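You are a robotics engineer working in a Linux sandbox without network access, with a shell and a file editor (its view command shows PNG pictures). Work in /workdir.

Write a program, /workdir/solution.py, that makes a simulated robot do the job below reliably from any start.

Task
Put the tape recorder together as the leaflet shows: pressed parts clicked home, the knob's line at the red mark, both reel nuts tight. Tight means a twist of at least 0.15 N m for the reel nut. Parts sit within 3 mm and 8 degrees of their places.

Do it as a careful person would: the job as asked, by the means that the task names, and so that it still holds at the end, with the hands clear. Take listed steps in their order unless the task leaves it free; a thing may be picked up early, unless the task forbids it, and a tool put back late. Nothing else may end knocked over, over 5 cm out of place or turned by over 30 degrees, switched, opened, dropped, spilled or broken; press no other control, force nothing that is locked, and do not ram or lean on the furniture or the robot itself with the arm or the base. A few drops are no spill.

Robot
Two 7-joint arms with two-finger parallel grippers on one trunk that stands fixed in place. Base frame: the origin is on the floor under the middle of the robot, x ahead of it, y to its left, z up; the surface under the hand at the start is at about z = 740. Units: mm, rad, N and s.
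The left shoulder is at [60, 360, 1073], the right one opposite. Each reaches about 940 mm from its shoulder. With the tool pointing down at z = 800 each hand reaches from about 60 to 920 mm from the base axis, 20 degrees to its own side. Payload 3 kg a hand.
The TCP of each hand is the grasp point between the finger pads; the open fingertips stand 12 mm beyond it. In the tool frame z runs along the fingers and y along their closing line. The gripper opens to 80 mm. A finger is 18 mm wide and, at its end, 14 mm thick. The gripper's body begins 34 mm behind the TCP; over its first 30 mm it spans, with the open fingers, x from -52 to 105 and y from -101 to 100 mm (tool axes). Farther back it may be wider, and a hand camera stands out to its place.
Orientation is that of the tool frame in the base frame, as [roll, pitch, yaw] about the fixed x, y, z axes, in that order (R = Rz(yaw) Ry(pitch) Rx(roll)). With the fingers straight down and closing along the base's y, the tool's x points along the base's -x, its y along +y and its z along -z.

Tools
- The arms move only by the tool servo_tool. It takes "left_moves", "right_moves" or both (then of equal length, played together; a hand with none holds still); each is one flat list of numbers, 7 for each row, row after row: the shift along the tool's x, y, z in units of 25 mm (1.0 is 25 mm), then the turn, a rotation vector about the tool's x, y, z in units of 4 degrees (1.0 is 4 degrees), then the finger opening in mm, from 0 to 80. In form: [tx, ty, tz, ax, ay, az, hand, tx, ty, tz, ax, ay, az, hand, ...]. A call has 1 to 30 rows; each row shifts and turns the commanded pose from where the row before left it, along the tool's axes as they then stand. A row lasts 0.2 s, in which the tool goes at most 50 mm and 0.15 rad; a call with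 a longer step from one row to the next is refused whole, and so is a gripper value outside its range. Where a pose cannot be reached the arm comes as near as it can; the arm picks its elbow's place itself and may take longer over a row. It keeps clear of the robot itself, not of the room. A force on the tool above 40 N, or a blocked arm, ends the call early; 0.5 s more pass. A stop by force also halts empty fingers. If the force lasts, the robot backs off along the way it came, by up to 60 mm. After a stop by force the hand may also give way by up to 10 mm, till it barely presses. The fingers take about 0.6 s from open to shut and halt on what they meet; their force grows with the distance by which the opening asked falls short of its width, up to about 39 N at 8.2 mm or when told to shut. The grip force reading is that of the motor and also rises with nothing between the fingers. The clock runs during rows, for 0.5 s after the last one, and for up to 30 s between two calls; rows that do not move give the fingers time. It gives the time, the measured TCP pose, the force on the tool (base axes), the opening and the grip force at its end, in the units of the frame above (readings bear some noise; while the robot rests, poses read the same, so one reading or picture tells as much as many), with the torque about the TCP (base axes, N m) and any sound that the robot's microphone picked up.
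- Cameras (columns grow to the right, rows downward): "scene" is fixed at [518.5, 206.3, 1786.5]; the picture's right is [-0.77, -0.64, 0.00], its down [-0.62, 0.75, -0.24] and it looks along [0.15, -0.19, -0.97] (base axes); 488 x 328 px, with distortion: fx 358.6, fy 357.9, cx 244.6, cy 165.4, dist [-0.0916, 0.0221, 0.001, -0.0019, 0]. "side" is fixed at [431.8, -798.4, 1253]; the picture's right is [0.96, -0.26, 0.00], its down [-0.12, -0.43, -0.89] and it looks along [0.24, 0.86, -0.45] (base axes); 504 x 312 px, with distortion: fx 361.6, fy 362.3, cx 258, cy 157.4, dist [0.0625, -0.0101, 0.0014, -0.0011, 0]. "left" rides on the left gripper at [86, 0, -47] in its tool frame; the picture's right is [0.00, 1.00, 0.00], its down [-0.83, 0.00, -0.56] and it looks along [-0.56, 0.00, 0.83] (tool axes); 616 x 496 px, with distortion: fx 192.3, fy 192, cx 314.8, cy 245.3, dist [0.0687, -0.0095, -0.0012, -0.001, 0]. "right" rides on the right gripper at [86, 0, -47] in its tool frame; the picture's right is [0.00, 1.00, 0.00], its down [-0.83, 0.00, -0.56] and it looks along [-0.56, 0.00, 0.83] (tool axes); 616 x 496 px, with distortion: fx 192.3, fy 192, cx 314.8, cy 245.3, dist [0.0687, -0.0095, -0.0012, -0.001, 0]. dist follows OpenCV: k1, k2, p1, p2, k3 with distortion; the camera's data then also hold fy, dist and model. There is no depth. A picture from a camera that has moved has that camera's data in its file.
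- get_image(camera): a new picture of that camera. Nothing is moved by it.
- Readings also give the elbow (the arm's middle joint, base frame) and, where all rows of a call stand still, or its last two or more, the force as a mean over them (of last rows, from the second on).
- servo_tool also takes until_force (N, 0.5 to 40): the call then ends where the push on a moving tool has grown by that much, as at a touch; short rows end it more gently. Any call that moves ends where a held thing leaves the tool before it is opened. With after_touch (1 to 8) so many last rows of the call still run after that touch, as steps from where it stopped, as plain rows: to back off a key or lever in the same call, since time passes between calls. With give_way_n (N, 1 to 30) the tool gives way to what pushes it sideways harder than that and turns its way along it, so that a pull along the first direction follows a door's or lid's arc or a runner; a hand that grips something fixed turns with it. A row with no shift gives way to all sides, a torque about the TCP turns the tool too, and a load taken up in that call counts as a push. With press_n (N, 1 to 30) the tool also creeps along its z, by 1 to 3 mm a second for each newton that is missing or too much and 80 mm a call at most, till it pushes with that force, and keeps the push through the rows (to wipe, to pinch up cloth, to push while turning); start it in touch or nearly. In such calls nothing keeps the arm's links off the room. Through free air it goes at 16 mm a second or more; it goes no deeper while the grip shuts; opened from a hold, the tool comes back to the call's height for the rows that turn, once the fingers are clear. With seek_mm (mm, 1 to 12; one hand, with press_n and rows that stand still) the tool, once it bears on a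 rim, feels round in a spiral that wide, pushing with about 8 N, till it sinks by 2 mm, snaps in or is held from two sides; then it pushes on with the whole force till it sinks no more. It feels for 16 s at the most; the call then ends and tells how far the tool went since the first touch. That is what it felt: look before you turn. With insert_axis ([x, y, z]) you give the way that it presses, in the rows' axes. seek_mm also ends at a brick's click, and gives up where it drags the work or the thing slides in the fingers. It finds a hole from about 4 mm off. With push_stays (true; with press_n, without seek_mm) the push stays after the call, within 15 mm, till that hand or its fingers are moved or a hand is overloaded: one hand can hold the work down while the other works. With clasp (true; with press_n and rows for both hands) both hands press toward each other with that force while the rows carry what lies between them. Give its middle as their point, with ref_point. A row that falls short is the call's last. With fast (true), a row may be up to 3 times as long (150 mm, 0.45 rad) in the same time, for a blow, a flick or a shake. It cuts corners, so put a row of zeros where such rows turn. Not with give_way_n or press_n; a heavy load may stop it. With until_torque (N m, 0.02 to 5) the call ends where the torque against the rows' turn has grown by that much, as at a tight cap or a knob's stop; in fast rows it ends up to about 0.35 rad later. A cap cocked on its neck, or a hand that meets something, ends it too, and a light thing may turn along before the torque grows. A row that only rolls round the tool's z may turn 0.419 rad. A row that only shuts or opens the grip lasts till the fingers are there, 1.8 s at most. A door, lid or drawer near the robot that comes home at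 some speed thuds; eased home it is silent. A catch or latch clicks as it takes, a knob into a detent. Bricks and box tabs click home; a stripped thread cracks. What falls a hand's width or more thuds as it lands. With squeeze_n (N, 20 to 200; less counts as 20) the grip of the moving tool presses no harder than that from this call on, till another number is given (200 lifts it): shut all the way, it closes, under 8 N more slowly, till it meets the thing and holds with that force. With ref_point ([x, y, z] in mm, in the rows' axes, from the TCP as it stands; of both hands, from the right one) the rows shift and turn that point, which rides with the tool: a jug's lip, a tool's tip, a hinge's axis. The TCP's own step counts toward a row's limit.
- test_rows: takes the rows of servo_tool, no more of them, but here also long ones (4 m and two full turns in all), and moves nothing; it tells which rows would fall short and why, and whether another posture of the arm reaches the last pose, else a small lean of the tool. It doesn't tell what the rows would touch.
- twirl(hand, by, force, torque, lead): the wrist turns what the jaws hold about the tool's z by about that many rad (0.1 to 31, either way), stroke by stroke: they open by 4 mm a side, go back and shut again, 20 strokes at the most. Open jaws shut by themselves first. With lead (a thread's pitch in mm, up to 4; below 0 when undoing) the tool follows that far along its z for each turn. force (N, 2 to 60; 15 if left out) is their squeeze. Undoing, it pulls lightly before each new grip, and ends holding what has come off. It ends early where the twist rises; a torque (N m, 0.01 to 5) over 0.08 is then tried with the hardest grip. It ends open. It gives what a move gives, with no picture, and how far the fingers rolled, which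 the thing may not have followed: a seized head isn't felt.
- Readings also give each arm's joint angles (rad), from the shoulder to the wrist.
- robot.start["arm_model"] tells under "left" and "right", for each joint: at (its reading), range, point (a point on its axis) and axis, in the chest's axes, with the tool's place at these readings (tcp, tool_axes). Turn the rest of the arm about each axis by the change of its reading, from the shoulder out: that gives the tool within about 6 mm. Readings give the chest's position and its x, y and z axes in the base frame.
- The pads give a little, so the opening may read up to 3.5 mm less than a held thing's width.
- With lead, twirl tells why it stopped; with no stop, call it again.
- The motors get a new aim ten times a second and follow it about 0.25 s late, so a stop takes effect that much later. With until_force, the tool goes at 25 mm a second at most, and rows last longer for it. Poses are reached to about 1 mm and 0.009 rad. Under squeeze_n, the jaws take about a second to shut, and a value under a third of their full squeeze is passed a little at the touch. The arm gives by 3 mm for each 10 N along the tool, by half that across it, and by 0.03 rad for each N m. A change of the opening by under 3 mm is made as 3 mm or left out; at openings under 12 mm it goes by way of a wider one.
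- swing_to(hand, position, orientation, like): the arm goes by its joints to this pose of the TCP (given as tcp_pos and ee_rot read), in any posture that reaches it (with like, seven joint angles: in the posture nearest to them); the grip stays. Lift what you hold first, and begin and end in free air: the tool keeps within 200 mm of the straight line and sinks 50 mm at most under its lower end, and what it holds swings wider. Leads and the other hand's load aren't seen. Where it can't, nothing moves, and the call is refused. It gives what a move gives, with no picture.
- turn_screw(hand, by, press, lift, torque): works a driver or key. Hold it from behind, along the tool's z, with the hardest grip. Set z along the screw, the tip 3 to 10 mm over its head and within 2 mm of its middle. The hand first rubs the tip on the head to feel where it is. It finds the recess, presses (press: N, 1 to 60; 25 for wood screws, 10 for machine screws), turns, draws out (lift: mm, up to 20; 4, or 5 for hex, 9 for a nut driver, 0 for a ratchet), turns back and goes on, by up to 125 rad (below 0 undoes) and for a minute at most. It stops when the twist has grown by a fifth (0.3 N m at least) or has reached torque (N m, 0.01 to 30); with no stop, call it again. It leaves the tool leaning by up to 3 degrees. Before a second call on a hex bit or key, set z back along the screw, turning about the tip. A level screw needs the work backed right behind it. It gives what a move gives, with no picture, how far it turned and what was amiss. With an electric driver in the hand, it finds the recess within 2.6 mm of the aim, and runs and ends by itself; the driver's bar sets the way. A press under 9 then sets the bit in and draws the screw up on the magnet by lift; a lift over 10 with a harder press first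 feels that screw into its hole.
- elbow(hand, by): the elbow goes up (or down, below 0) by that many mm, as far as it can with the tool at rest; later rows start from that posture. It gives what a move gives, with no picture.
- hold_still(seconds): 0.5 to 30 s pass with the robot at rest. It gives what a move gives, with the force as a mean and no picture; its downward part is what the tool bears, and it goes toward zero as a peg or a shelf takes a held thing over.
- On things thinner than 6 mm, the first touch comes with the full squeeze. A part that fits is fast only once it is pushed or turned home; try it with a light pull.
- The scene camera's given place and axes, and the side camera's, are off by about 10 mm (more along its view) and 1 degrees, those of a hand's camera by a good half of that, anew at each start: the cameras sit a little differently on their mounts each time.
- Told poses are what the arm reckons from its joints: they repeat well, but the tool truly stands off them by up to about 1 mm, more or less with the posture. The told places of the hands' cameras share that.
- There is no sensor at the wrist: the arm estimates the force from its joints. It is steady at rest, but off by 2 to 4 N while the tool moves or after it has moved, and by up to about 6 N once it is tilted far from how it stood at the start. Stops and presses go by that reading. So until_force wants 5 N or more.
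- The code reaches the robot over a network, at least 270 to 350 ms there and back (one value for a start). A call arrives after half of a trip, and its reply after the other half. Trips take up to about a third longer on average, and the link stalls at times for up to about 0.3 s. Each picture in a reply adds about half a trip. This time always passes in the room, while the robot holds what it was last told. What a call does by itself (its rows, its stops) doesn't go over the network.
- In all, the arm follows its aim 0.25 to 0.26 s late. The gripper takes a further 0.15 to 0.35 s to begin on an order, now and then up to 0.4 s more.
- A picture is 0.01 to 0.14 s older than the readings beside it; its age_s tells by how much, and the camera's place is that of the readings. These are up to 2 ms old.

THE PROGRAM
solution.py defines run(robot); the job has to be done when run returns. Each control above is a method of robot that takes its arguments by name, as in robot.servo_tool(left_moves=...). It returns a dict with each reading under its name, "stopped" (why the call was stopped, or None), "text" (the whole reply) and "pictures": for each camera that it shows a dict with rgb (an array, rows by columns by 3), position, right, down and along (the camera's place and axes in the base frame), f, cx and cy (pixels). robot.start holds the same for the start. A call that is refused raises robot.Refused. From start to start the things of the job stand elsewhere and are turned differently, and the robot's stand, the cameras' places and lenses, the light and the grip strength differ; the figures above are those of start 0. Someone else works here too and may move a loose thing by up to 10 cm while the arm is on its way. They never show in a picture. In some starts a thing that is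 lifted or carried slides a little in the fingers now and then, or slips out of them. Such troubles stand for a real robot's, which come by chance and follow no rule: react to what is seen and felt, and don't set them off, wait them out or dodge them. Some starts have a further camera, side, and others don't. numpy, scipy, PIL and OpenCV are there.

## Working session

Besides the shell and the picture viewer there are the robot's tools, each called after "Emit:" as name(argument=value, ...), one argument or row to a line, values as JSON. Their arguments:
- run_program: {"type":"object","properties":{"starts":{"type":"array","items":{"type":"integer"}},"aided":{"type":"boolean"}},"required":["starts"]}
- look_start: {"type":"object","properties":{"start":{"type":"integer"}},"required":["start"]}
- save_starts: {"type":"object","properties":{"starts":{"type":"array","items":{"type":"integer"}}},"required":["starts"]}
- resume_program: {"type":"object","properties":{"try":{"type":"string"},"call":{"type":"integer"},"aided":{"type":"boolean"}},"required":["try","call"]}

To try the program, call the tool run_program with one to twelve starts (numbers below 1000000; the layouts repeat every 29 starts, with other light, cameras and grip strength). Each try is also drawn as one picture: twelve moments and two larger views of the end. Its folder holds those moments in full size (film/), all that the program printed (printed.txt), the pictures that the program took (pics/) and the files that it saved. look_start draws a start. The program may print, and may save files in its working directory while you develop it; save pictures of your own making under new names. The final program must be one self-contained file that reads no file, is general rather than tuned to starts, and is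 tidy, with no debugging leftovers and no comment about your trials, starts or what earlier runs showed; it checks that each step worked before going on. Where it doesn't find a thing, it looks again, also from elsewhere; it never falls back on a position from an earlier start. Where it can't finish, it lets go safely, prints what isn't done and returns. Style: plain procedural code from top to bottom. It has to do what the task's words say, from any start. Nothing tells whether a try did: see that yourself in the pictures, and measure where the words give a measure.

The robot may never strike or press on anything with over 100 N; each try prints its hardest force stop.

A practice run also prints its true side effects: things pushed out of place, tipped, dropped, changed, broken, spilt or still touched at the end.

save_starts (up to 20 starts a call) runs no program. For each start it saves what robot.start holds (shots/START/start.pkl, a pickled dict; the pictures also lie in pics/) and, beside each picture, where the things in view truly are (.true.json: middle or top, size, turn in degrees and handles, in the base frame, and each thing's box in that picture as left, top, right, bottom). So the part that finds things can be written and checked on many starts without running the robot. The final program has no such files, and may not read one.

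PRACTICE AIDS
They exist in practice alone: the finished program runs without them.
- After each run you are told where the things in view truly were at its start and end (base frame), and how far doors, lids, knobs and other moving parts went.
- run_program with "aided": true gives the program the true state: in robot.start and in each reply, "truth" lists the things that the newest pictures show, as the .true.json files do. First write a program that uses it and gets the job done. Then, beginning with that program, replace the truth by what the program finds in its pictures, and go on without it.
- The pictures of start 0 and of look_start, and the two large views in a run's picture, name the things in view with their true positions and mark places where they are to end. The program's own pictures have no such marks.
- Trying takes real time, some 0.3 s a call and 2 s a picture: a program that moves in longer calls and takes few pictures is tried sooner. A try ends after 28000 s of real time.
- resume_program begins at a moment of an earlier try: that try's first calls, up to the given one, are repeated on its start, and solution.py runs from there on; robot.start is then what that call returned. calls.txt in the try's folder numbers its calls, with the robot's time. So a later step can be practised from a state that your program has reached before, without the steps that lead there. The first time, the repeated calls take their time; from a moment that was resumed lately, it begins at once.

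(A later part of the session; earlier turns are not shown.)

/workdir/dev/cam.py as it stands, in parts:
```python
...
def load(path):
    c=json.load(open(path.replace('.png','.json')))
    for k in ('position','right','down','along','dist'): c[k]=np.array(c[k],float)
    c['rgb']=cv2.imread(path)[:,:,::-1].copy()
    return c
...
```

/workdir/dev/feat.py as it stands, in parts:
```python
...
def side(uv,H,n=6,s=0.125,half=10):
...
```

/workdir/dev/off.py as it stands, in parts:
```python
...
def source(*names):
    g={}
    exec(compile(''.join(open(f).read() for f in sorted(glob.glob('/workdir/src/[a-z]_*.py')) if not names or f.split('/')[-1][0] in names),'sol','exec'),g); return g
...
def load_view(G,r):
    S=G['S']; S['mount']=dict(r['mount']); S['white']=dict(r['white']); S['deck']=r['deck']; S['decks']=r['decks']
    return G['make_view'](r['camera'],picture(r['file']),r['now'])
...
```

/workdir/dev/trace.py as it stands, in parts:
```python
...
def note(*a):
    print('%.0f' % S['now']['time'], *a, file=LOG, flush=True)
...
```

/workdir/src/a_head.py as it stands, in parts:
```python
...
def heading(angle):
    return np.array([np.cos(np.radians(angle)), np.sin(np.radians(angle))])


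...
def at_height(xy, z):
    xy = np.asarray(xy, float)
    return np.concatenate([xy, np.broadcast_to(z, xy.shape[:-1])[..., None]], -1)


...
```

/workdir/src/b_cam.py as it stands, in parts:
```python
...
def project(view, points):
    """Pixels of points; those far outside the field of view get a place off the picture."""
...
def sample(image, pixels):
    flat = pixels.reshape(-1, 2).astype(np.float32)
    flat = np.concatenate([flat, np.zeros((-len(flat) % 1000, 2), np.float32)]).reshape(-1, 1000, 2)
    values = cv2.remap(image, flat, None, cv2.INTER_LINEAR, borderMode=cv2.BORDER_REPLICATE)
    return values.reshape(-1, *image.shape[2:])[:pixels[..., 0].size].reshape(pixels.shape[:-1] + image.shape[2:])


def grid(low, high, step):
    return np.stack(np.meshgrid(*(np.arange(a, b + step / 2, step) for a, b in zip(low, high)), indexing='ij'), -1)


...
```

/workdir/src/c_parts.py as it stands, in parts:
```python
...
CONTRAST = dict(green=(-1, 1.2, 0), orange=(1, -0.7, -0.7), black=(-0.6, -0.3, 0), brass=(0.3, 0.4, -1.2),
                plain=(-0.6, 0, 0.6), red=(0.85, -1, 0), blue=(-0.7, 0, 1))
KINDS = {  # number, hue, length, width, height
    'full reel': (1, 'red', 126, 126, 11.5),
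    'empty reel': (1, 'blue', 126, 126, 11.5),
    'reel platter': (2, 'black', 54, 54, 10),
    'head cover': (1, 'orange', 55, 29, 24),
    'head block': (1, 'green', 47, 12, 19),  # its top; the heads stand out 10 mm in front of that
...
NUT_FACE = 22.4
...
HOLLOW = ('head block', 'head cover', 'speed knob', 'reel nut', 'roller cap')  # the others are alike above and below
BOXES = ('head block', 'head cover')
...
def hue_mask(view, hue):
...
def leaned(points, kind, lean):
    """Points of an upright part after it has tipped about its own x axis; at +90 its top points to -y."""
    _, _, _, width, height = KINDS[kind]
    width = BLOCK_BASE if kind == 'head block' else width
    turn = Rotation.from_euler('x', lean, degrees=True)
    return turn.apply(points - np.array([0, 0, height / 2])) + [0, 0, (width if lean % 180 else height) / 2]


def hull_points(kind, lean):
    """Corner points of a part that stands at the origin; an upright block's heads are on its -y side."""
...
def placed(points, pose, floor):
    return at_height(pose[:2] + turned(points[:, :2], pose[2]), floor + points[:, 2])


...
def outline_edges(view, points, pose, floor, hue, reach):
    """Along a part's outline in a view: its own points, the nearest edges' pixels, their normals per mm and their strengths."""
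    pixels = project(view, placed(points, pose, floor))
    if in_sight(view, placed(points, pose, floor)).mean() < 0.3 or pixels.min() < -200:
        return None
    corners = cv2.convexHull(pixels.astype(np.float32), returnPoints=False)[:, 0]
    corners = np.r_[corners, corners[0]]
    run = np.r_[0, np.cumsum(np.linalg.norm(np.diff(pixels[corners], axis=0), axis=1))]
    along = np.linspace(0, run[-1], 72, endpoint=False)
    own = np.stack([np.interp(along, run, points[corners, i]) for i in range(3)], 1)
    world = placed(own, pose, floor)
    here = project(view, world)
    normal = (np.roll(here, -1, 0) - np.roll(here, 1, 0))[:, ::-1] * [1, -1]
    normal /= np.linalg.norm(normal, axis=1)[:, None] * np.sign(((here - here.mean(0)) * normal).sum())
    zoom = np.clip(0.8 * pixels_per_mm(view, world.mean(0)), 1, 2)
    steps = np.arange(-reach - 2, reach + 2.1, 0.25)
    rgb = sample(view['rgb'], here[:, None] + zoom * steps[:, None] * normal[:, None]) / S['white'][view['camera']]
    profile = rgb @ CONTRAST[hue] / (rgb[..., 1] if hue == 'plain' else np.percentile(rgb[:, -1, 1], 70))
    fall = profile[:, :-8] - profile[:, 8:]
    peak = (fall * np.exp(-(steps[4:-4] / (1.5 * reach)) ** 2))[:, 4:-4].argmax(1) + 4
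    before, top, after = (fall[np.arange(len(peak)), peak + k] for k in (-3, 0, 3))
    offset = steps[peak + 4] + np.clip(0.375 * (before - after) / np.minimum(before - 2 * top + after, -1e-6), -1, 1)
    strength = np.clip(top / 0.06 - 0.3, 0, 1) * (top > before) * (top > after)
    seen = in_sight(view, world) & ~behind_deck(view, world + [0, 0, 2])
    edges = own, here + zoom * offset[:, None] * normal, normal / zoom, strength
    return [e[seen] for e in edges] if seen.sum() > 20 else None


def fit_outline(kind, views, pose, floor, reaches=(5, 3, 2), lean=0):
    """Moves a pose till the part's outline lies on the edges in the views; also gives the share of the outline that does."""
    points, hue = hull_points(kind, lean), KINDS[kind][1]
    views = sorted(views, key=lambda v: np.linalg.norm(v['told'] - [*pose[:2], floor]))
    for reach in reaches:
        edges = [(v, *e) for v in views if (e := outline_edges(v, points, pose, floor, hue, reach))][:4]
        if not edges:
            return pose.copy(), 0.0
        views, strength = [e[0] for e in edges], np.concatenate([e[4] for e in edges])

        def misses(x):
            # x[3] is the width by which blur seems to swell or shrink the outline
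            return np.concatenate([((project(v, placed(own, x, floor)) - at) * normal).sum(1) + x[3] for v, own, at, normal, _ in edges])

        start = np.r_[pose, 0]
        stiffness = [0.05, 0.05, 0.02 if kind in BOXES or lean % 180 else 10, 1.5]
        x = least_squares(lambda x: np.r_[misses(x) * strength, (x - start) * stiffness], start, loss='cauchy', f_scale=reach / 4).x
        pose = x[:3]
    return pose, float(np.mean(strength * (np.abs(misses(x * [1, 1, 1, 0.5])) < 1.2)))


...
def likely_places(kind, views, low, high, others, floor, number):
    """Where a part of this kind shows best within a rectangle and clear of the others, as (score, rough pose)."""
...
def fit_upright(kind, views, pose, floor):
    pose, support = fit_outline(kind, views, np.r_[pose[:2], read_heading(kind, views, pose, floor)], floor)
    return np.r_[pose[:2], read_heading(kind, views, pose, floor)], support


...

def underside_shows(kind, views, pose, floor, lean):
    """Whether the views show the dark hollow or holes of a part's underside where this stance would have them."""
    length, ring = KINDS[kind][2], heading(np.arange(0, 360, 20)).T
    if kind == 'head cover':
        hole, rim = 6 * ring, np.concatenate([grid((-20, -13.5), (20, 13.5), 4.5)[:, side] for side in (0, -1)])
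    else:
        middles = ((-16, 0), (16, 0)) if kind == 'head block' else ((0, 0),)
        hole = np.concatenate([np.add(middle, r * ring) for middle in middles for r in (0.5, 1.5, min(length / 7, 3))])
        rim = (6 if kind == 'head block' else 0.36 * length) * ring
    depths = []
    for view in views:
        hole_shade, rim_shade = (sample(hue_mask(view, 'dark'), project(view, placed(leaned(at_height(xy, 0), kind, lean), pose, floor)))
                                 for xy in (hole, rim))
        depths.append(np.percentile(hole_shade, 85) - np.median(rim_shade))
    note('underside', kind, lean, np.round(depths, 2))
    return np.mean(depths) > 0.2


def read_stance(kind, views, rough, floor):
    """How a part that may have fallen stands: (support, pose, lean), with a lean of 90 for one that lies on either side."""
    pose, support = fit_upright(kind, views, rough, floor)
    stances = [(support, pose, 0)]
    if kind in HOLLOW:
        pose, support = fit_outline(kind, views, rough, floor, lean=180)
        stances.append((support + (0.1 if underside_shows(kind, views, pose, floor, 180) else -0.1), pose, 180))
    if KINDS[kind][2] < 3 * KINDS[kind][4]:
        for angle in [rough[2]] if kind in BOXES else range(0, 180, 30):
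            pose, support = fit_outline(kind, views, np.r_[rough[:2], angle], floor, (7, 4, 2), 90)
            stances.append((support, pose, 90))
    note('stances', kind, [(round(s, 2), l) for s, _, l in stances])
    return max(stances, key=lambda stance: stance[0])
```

View /workdir/dev/m.png

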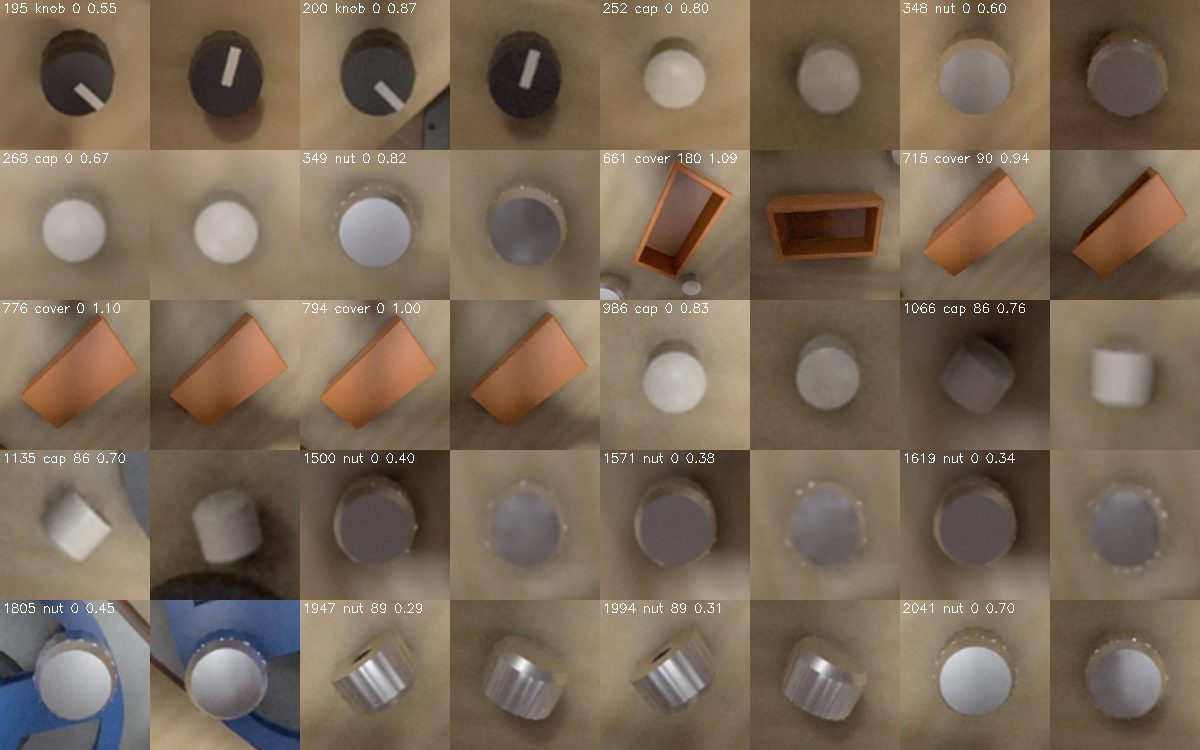

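```bash
cd /workdir && python - <<'E'
p='src/c_parts.py'; s=open(p).read()
old=s[s.index('def underside_shows('):]
new='''def underside_shows(kind, views, pose, floor, lean):
    """Whether the views show the dark hollow or holes of a part's underside where this stance would have them."""
    ring = heading(np.arange(0, 360, 20)).T
    if kind == 'head cover':
        rim = grid((-20, -13.5), (20, 13.5), 4.5)[:, [0, -1]].reshape(-1, 2)
        hole = rim * 0.7
    elif kind == 'head block':
        hole, rim = (np.concatenate([r * ring + [x, 0] for x in (-16, 16)]) for r in (1.2, 5))
    else:
        hole, rim = (share * KINDS[kind][2] * ring for share in (0.11, 0.36))
    shades = [[sample(hue_mask(view, 'dark'), project(view, placed(leaned(at_height(xy, 0), kind, lean), pose, floor)))
               for xy in (hole, rim)] for view in views]
    depths = [np.percentile(inner - outer, 70) for inner, outer in shades]
    note('underside', kind, lean, np.round(depths, 2))
    return np.mean(depths) > 0.17


def knurl_heading(views, centre, floor):
    """The heading across the ribs of a nut that lies on its side."""
    cells, moment = at_height(grid(centre - 6, centre + 6, 0.5), floor + 24), 0
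    for view in views:
        along_x, along_y = np.gradient(sample(hue_mask(view, 'dark'), project(view, cells)))
        moment += np.sum((along_x + 1j * along_y) ** 2)
    return np.degrees(np.angle(moment)) / 2


def read_stance(kind, views, rough, floor):
    """How a part that may have fallen stands: (support, pose, lean), with a lean of 90 for one that lies on either side."""
    _, hue, length, _, height = KINDS[kind]
    rough = (likely_places(kind, views, rough[:2] - 12, rough[:2] + 12, [], floor, 1) + [(0, rough)])[0][1]
    if hue == 'plain':
        faces = [at_height(heading(np.arange(0, 360, 10)).T * width / 2, height) for width in (NUT_FACE if kind == 'reel nut' else length, length)]
        fits = [fit_outline(kind, views, rough, floor, (6, 4, 2), face=face) for face in faces]
    else:
        fits = [fit_upright(kind, views, rough, floor), fit_outline(kind, views, rough, floor, lean=180)]
    stances = [(fits[0][1], fits[0][0], 0)]
    if kind in HOLLOW:
        stances.append((fits[1][1] + (0.1 if underside_shows(kind, views, fits[1][0], floor, 180) else -0.1), fits[1][0], 180))
    if length < 3 * height:
        for angle in [rough[2]] if kind in BOXES else [knurl_heading(views, rough[:2], floor)] if kind == 'reel nut' else range(0, 180, 30):
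            pose, support = fit_outline(kind, views, np.r_[rough[:2], angle], floor, (7, 4, 2), 90)
            stances.append((support, np.r_[pose[:2], angle] if kind == 'reel nut' else pose, 90))
    note('stances', kind, [(round(s, 2), l) for s, _, l in stances])
    return max(stances, key=lambda stance: stance[0])
'''
s=s.replace(old,new)
s=s.replace("reaches=(5, 3, 2), lean=0):","reaches=(5, 3, 2), lean=0, face=None):")
s=s.replace("points, hue = hull_points(kind, lean), KINDS[kind][1]","points, hue = (hull_points(kind, lean), KINDS[kind][1]) if face is None else (face, None)")
s=s.replace("""    profile = rgb @ CONTRAST[hue] / (rgb[..., 1] if hue == 'plain' else np.percentile(rgb[:, -1, 1], 70))
    fall = profile[:, :-8] - profile[:, 8:]
""","""    if hue is None:
        change = np.log(rgb[:, :-8] / rgb[:, 8:])
        fall = 0.6 * np.hypot(change[..., 1], 2 * (change[..., 2] - change[..., 0]))
    else:
        profile = rgb @ CONTRAST[hue] / (rgb[..., 1] if hue == 'plain' else np.percentile(rgb[:, -1, 1], 70))
        fall = profile[:, :-8] - profile[:, 8:]
""")
open(p,'w').write(s)
E
cat > dev/v11.py <<'E'
from off import *
G=source(*'abce'); S=G['S']; notes=[]; G['note']=lambda *a:notes.append(a)
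L=pickle.load(open('/workdir/dev/exam.pkl','rb'))
for e in pickle.load(open('/workdir/dev/tipped.pkl','rb')):
    L.append(dict(e,t=0,floor=740.,recs=e['recs'][:2],truth=dict(tilt=abs(e['lean']),centre=[*e['pose'][:2],0],yaw=e['yaw'])))
for e in L:
    k=e['kind']; t=e['truth']
    if sys.argv[1:] and not any(a in k for a in sys.argv[1:]): continue
    V=[load_view(G,r) for r in e['recs']]; notes.clear(); rough=e['pose']+[3,-2,0]
    s,p,lean=G['read_stance'](k,V,rough,e['floor'])
    sc=(G['likely_places'](k,V,rough[:2]-12,rough[:2]+12,[],e['floor'],1)+[(0,)])[0][0]
    st=notes[-1][2]; best={l:float(max(x for x,m in st if m==l)) for _,l in st}
    ok=t and abs(lean-(t['tilt'] if k in G['HOLLOW'] or t['tilt']<160 else 0))<20
    print('  ' if ok else 'XX' if t else '--',e['t'],k,t and t['tilt'],'m%.2f'%sc,best,*[n[3] for n in notes[:-1]],t and np.r_[p[:2]-t['centre'][:2],G['wrap'](p[2]-t['yaw'],0,180) if lean==90 else 0].round(1))
E
python dev/v11.py | sort -k3,4 -s
```

```text
   518 head block 0 m0.52 {0: 0.98, 180: 0.21, 90: 0.24} [0.   0.03] [4.3 0.6 0. ]
   544 head block 0 m0.52 {0: 0.96, 180: 0.57, 90: 0.23} [0.01 0.06] [4.4 0.8 0. ]
   0 head block 0 m0.96 {0: 0.86, 180: 0.5, 90: 0.58} [ 0.03 -0.01] [-3.5 -2.8  0. ]
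   0 head block 180 m0.23 {0: 0.69, 180: 1.02, 90: 0.44} [0.32 0.16] [ 0.1 -0.1  0. ]
   0 head block 90 m0.25 {0: 0.25, 180: 0.28, 90: 0.94} [0.09 0.08] [ 0.  -0.7 -0.2]
   0 head block 90 m0.28 {0: 0.39, 180: 0.39, 90: 0.92} [0.09 0.07] [ 0.2 -0.7 -0.1]
   252 roller cap 0 m1.00 {0: 0.72, 180: 0.62, 90: 0.69} [-0.02  0.  ] [ 0.8 -0.2  0. ]
   268 roller cap 0 m1.00 {0: 1.0, 180: 0.9, 90: 0.62} [-0.02 -0.04] [-0.1 -0.2  0. ]
   986 roller cap 0 m1.00 {0: 0.9, 180: 0.8, 90: 0.67} [-0.01  0.03] [-0.3  0.3  0. ]
   0 roller cap 0 m0.99 {0: 0.9, 180: 0.8, 90: 0.81} [-0.07 -0.05] [0.6 0.7 0. ]
   0 roller cap 180 m0.94 {0: 0.94, 180: 1.04, 90: 0.83} [0.5  0.92] [-0.2  0.7  0. ]
   1066 roller cap 86 m1.00 {0: 0.69, 180: 0.59, 90: 0.77} [-0.08 -0.09] [-0.3  0.8  0.8]
   1135 roller cap 86 m0.89 {0: 0.53, 180: 0.43, 90: 0.71} [0.   0.07] [ 0.8 -0.3  3.8]
   0 roller cap 90 m1.00 {0: 0.76, 180: 0.66, 90: 0.8} [-0.12 -0.07] [0.4 0.3 0.4]
   0 roller cap 90 m1.00 {0: 0.77, 180: 0.67, 90: 0.79} [-0.11 -0.14] [-0.3  1.2 -2.7]
   776 head cover 0 m0.90 {0: 1.0, 180: 0.9, 90: 0.77} [0.04 0.  ] [-0.3  0.5  0. ]
   794 head cover 0 m0.91 {0: 1.0, 180: 0.9, 90: 0.77} [ 0.03 -0.01] [-0.4  0.9  0. ]
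   0 head cover 0 m1.04 {0: 0.97, 180: 0.87, 90: 0.15} [-0.    0.06] [-0.   0.6  0. ]
   661 head cover 180 m0.67 {0: 0.99, 180: 1.09, 90: 0.4} [1.14 0.92] [-0.1  0.   0. ]
   0 head cover 180 m0.68 {0: 0.96, 180: 1.06, 90: 0.16} [0.7 1. ] [ 0.6 -0.3  0. ]
   715 head cover 90 m0.83 {0: 0.4, 180: 0.3, 90: 0.94} [-0.08 -0.12] [ 0.  -0.3 -0.2]
   0 head cover 90 m1.02 {0: 0.15, 180: 0.05, 90: 0.93} [-0.25  0.04] [0.5 0.1 0.2]
   0 head cover 90 m1.03 {0: 0.38, 180: 0.28, 90: 0.8} [0.03 0.13] [ 1.1 -0.1  0.1]
-- 533 head block None m0.00 {0: 0.26, 180: 0.12, 90: 0.29} [0.03 0.05] None
-- 550 head block None m0.29 {0: 0.21, 180: 0.08, 90: 0.03} [ 0.05 -0.1 ] None
-- 566 head block None m0.67 {0: 0.23, 180: 0.18, 90: 0.09} [0.24 0.15] None
-- 582 head block None m0.00 {0: 0.17, 180: 0.13, 90: 0.24} [ 0.06 -0.01] None
   195 speed knob 0 m0.92 {0: 0.8, 180: 0.73, 90: 0.51} [ 0.12 -0.07] [-0.2 -0.4  0. ]
   200 speed knob 0 m0.91 {0: 0.88, 180: 0.74, 90: 0.51} [ 0.07 -0.03] [ 0.1 -0.8  0. ]
   0 speed knob 180 m0.98 {0: 0.99, 180: 1.09, 90: 0.49} [0.69 0.69] [-9.3 -1.1  0. ]
   0 speed knob 90 m1.00 {0: 0.62, 180: 0.51, 90: 0.94} [-0.03 -0.08] [ 0.  -0.1 -0.5]
   348 reel nut 0 m0.98 {0: 0.88, 180: 0.26, 90: 0.4} [0.15 0.08] [ 0.1 -0.3  0. ]
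   349 reel nut 0 m0.99 {0: 1.0, 180: 0.29, 90: 0.27} [0.13 0.3 ] [ 0.2 -0.1  0. ]
   1500 reel nut 0 m1.00 {0: 0.86, 180: 0.16, 90: 0.35} [0.01 0.06] [ 0.  -0.5  0. ]
   1571 reel nut 0 m1.00 {0: 0.83, 180: 0.16, 90: 0.22} [0.02 0.08] [-0.1  0.   0. ]
   1619 reel nut 0 m1.00 {0: 0.85, 180: 0.12, 90: 0.4} [0.   0.07] [-0.1 -0.1  0. ]
   2041 reel nut 0 m1.00 {0: 1.0, 180: 0.2, 90: 0.28} [ 0.17 -0.  ] [ 0.4 -0.   0. ]
   0 reel nut 180 m0.64 {0: 0.23, 180: 1.07, 90: 0.44} [0.43 0.57] [0.5 0.9 0. ]
   0 reel nut 180 m0.62 {0: 0.18, 180: 1.03, 90: 0.39} [0.52 0.52] [0.5 1.1 0. ]
   0 reel nut 180 m0.62 {0: 0.16, 180: 1.07, 90: 0.5} [0.5  0.28] [0.3 1.1 0. ]
   0 reel nut 90 m0.91 {0: 0.42, 180: 0.16, 90: 0.54} [-0.62 -0.14] [1.5 0.9 1. ]
   1292 reel platter 0 m0.52 {0: 0.96} [-0.2 -0.   0. ]
   1190 reel platter 180 m0.91 {0: 0.93} [-0.4 -0.2  0. ]
-- 1512 reel nut None m0.25 {0: 0.42, 180: 0.3, 90: 0.17} [-0.06  0.01] None
-- 1523 reel nut None m0.31 {0: 0.39, 180: 0.15, 90: 0.23} [ 0.08 -0.  ] None
-- 1589 reel nut None m0.37 {0: 0.41, 180: 0.15, 90: 0.04} [-0.46  0.28] None
-- 1601 reel nut None m0.26 {0: 0.43, 180: 0.29, 90: 0.2} [ 0.13 -0.01] None
-- 1695 reel nut None m0.16 {0: 0.36, 180: 0.25, 90: 0.11} [ 0.08 -0.  ] None
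-- 1707 reel nut None m0.24 {0: 0.28, 180: 0.19, 90: 0.26} [0.02 0.03] None
-- 1719 reel nut None m0.35 {0: 0.43, 180: 0.37, 90: 0.07} [-0.01  0.  ] None
-- 1765 reel nut None m0.36 {0: 0.35, 180: 0.15, 90: 0.01} [-0.21 -0.1 ] None
-- 1782 reel nut None m0.24 {0: 0.33, 180: 0.11, 90: 0.27} [0.01 0.02] None
-- 1792 reel nut None m0.28 {0: 0.11, 180: 0.2, 90: 0.11} [0.24 0.33] None
XX 1805 reel nut 0 m0.14 {0: 0.56, 180: 0.61, 90: 0.23} [0.08 0.08] [-0.   0.5  0. ]
-- 1879 reel nut None m0.27 {0: 0.39, 180: 0.28, 90: 0.2} [-0.13 -0.11] None
-- 1891 reel nut None m0.39 {0: 0.4, 180: 0.28, 90: 0.29} [-0.07 -0.01] None
-- 1904 reel nut None m0.00 {0: 0.32, 180: 0.22, 90: 0.04} [0.02 0.29] None
XX 1947 reel nut 89 m0.83 {0: 0.54, 180: 0.44, 90: 0.25} [-0.35 -0.05] [ 3.  -1.4  0. ]
-- 1965 reel nut None m0.35 {0: 0.28, 180: 0.12, 90: 0.0} [-0.28 -0.08] None
-- 1980 reel nut None m0.27 {0: 0.09, 180: 0.24, 90: 0.15} [0.35 0.15] None
XX 1994 reel nut 89 m0.83 {0: 0.5, 180: 0.43, 90: 0.29} [-0.33 -0.06] [ 3.2 -1.5  0. ]
   265 guide roller 0 m0.41 {0: 1.0, 90: 0.61} [-0.2  0.4  0. ]
   194 guide roller 0 m0.40 {0: 1.0, 90: 0.65} [-0.3 -0.1  0. ]
   873 pinch roller 0 m0.26 {0: 0.9, 90: 0.4} [0.2 0.  0. ]
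   0 pinch roller 0 m0.88 {0: 0.91, 90: 0.48} [ 0.5 -0.   0. ]
   0 pinch roller 0 m0.90 {0: 0.91, 90: 0.46} [0.4 0.5 0. ]
-- 1115 roller cap None m0.00 {0: 0.48, 180: 0.38, 90: 0.26} [0.01 0.  ] None
```

```bash
cd /workdir && cat > dev/v12.py <<'E'
from off import *
G=source(*'abce'); S=G['S']; notes=[]; G['note']=lambda *a:notes.append(a)
L=pickle.load(open('/workdir/dev/exam.pkl','rb'))
for e in pickle.load(open('/workdir/dev/tipped.pkl','rb')):
    L.append(dict(e,t=0,floor=740.,recs=e['recs'][:2],truth=dict(tilt=abs(e['lean']),centre=[*e['pose'][:2],0],yaw=e['yaw'])))
for e in L:
    k=e['kind']; t=e['truth']
    if G['KINDS'][k][1]!='plain': continue
    V=[load_view(G,r) for r in e['recs']]; rough=e['pose']+[3,-2,0]
    sc,c=(G['likely_places'](k,V,rough[:2]-12,rough[:2]+12,[],e['floor'],1)+[(0,rough)])[0]; c=e['pose'][:2]; D=G['KINDS'][k][2]; h=G['KINDS'][k][4]
    out=[]
    for r,z in ((0.36*h,0.9*D),(0.25*h,0.95*D)):
        cells=G['at_height'](G['grid'](c-r,c+r,0.5),e['floor']+z); m=0; pv=[]
        for v in V:
            gx,gy=np.gradient(G['sample'](G['hue_mask'](v,'dark'),G['project'](v,cells)),0.5); x=np.mean((gx+1j*gy)**2); m+=x/2; pv.append(np.sqrt(abs(x)))
        out+=['%.3f'%np.sqrt(abs(m)),np.round(pv,3),t and round(G['wrap'](np.degrees(np.angle(m))/2-t['yaw'],0,180))]
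    print(k,t and t['tilt'],e['t'],*out)
E
python dev/v12.py | sort -k1,3 -s | sed 's/  */ /g'
```

```text
reel nut 0 348 0.029 [0.02 0.04] 35 0.013 [0.02 0. ] 2
reel nut 0 349 0.033 [0.05 0.01] -42 0.026 [0.03 0.02] -17
reel nut 0 1500 0.011 [0. 0.01] 43 0.013 [0.01 0.02] 53
reel nut 0 1571 0.025 [0.02 0.03] 61 0.023 [0.01 0.03] 63
reel nut 0 1619 0.034 [0.04 0.03] 59 0.027 [0.03 0.03] 58
reel nut 0 1805 0.075 [0.1 0.08] -84 0.073 [0.09 0.09] -73
reel nut 0 2041 0.052 [0.05 0.05] -55 0.060 [0.05 0.07] -54
reel nut 180 0 0.055 [0.08 0.03] -43 0.099 [0.12 0.09] -52
reel nut 180 0 0.060 [0.06 0.1 ] 77 0.052 [0.11 0.1 ] -61
reel nut 180 0 0.073 [0.08 0.07] 4 0.094 [0.12 0.07] 3
reel nut 89 1947 0.154 [0.2 0.09] 4 0.153 [0.19 0.11] 1
reel nut 89 1994 0.159 [0.21 0.09] 3 0.158 [0.2 0.1] 1
reel nut 90 0 0.144 [0.19 0.08] 1 0.150 [0.18 0.11] 0
reel nut None 1512 0.183 [0.08 0.25] None 0.202 [0.07 0.28] None
reel nut None 1523 0.238 [0.13 0.31] None 0.290 [0.17 0.38] None
reel nut None 1589 0.066 [0.09 0.04] None 0.098 [0.16 0.08] None
reel nut None 1601 0.120 [0.1 0.17] None 0.079 [0.08 0.13] None
reel nut None 1695 0.015 [0.02 0.01] None 0.019 [0.03 0. ] None
reel nut None 1707 0.067 [0.08 0.09] None 0.028 [0.04 0.01] None
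reel nut None 1719 0.042 [0.06 0.01] None 0.046 [0.07 0.01] None
reel nut None 1765 0.078 [0.1 0.05] None 0.055 [0.07 0.04] None
reel nut None 1782 0.088 [0.11 0.11] None 0.069 [0.1 0.01] None
reel nut None 1792 0.059 [0.08 0.05] None 0.062 [0.09 0.06] None
reel nut None 1879 0.149 [0.21 0.12] None 0.155 [0.22 0.14] None
reel nut None 1891 0.169 [0.24 0.01] None 0.197 [0.28 0.02] None
reel nut None 1904 0.078 [0.1 0.15] None 0.100 [0.12 0.19] None
reel nut None 1965 0.054 [0.05 0.06] None 0.060 [0.09 0.06] None
reel nut None 1980 0.073 [0.1 0.03] None 0.071 [0.1 0.01] None
roller cap 0 252 0.037 [0.04 0.04] 65 0.018 [0.02 0.03] 61
roller cap 0 268 0.024 [0.04 0.02] -84 0.019 [0.03 0.02] -84
roller cap 0 986 0.015 [0.03 0.03] 31 0.019 [0.03 0.01] -45
roller cap 0 0 0.020 [0.02 0.02] -67 0.016 [0.01 0.03] 87
roller cap 180 0 0.054 [0.04 0.09] -75 0.096 [0.06 0.15] -72
roller cap 86 1066 0.043 [0.04 0.05] -63 0.037 [0.02 0.05] -9
roller cap 86 1135 0.036 [0.05 0.06] 22 0.066 [0.06 0.07] 3
roller cap 90 0 0.031 [0.05 0.05] -51 0.045 [0.02 0.06] -3
roller cap 90 0 0.050 [0.05 0.05] -81 0.039 [0.04 0.04] -76
roller cap None 1115 0.100 [0.03 0.14] None 0.035 [0.04 0.05] None
```

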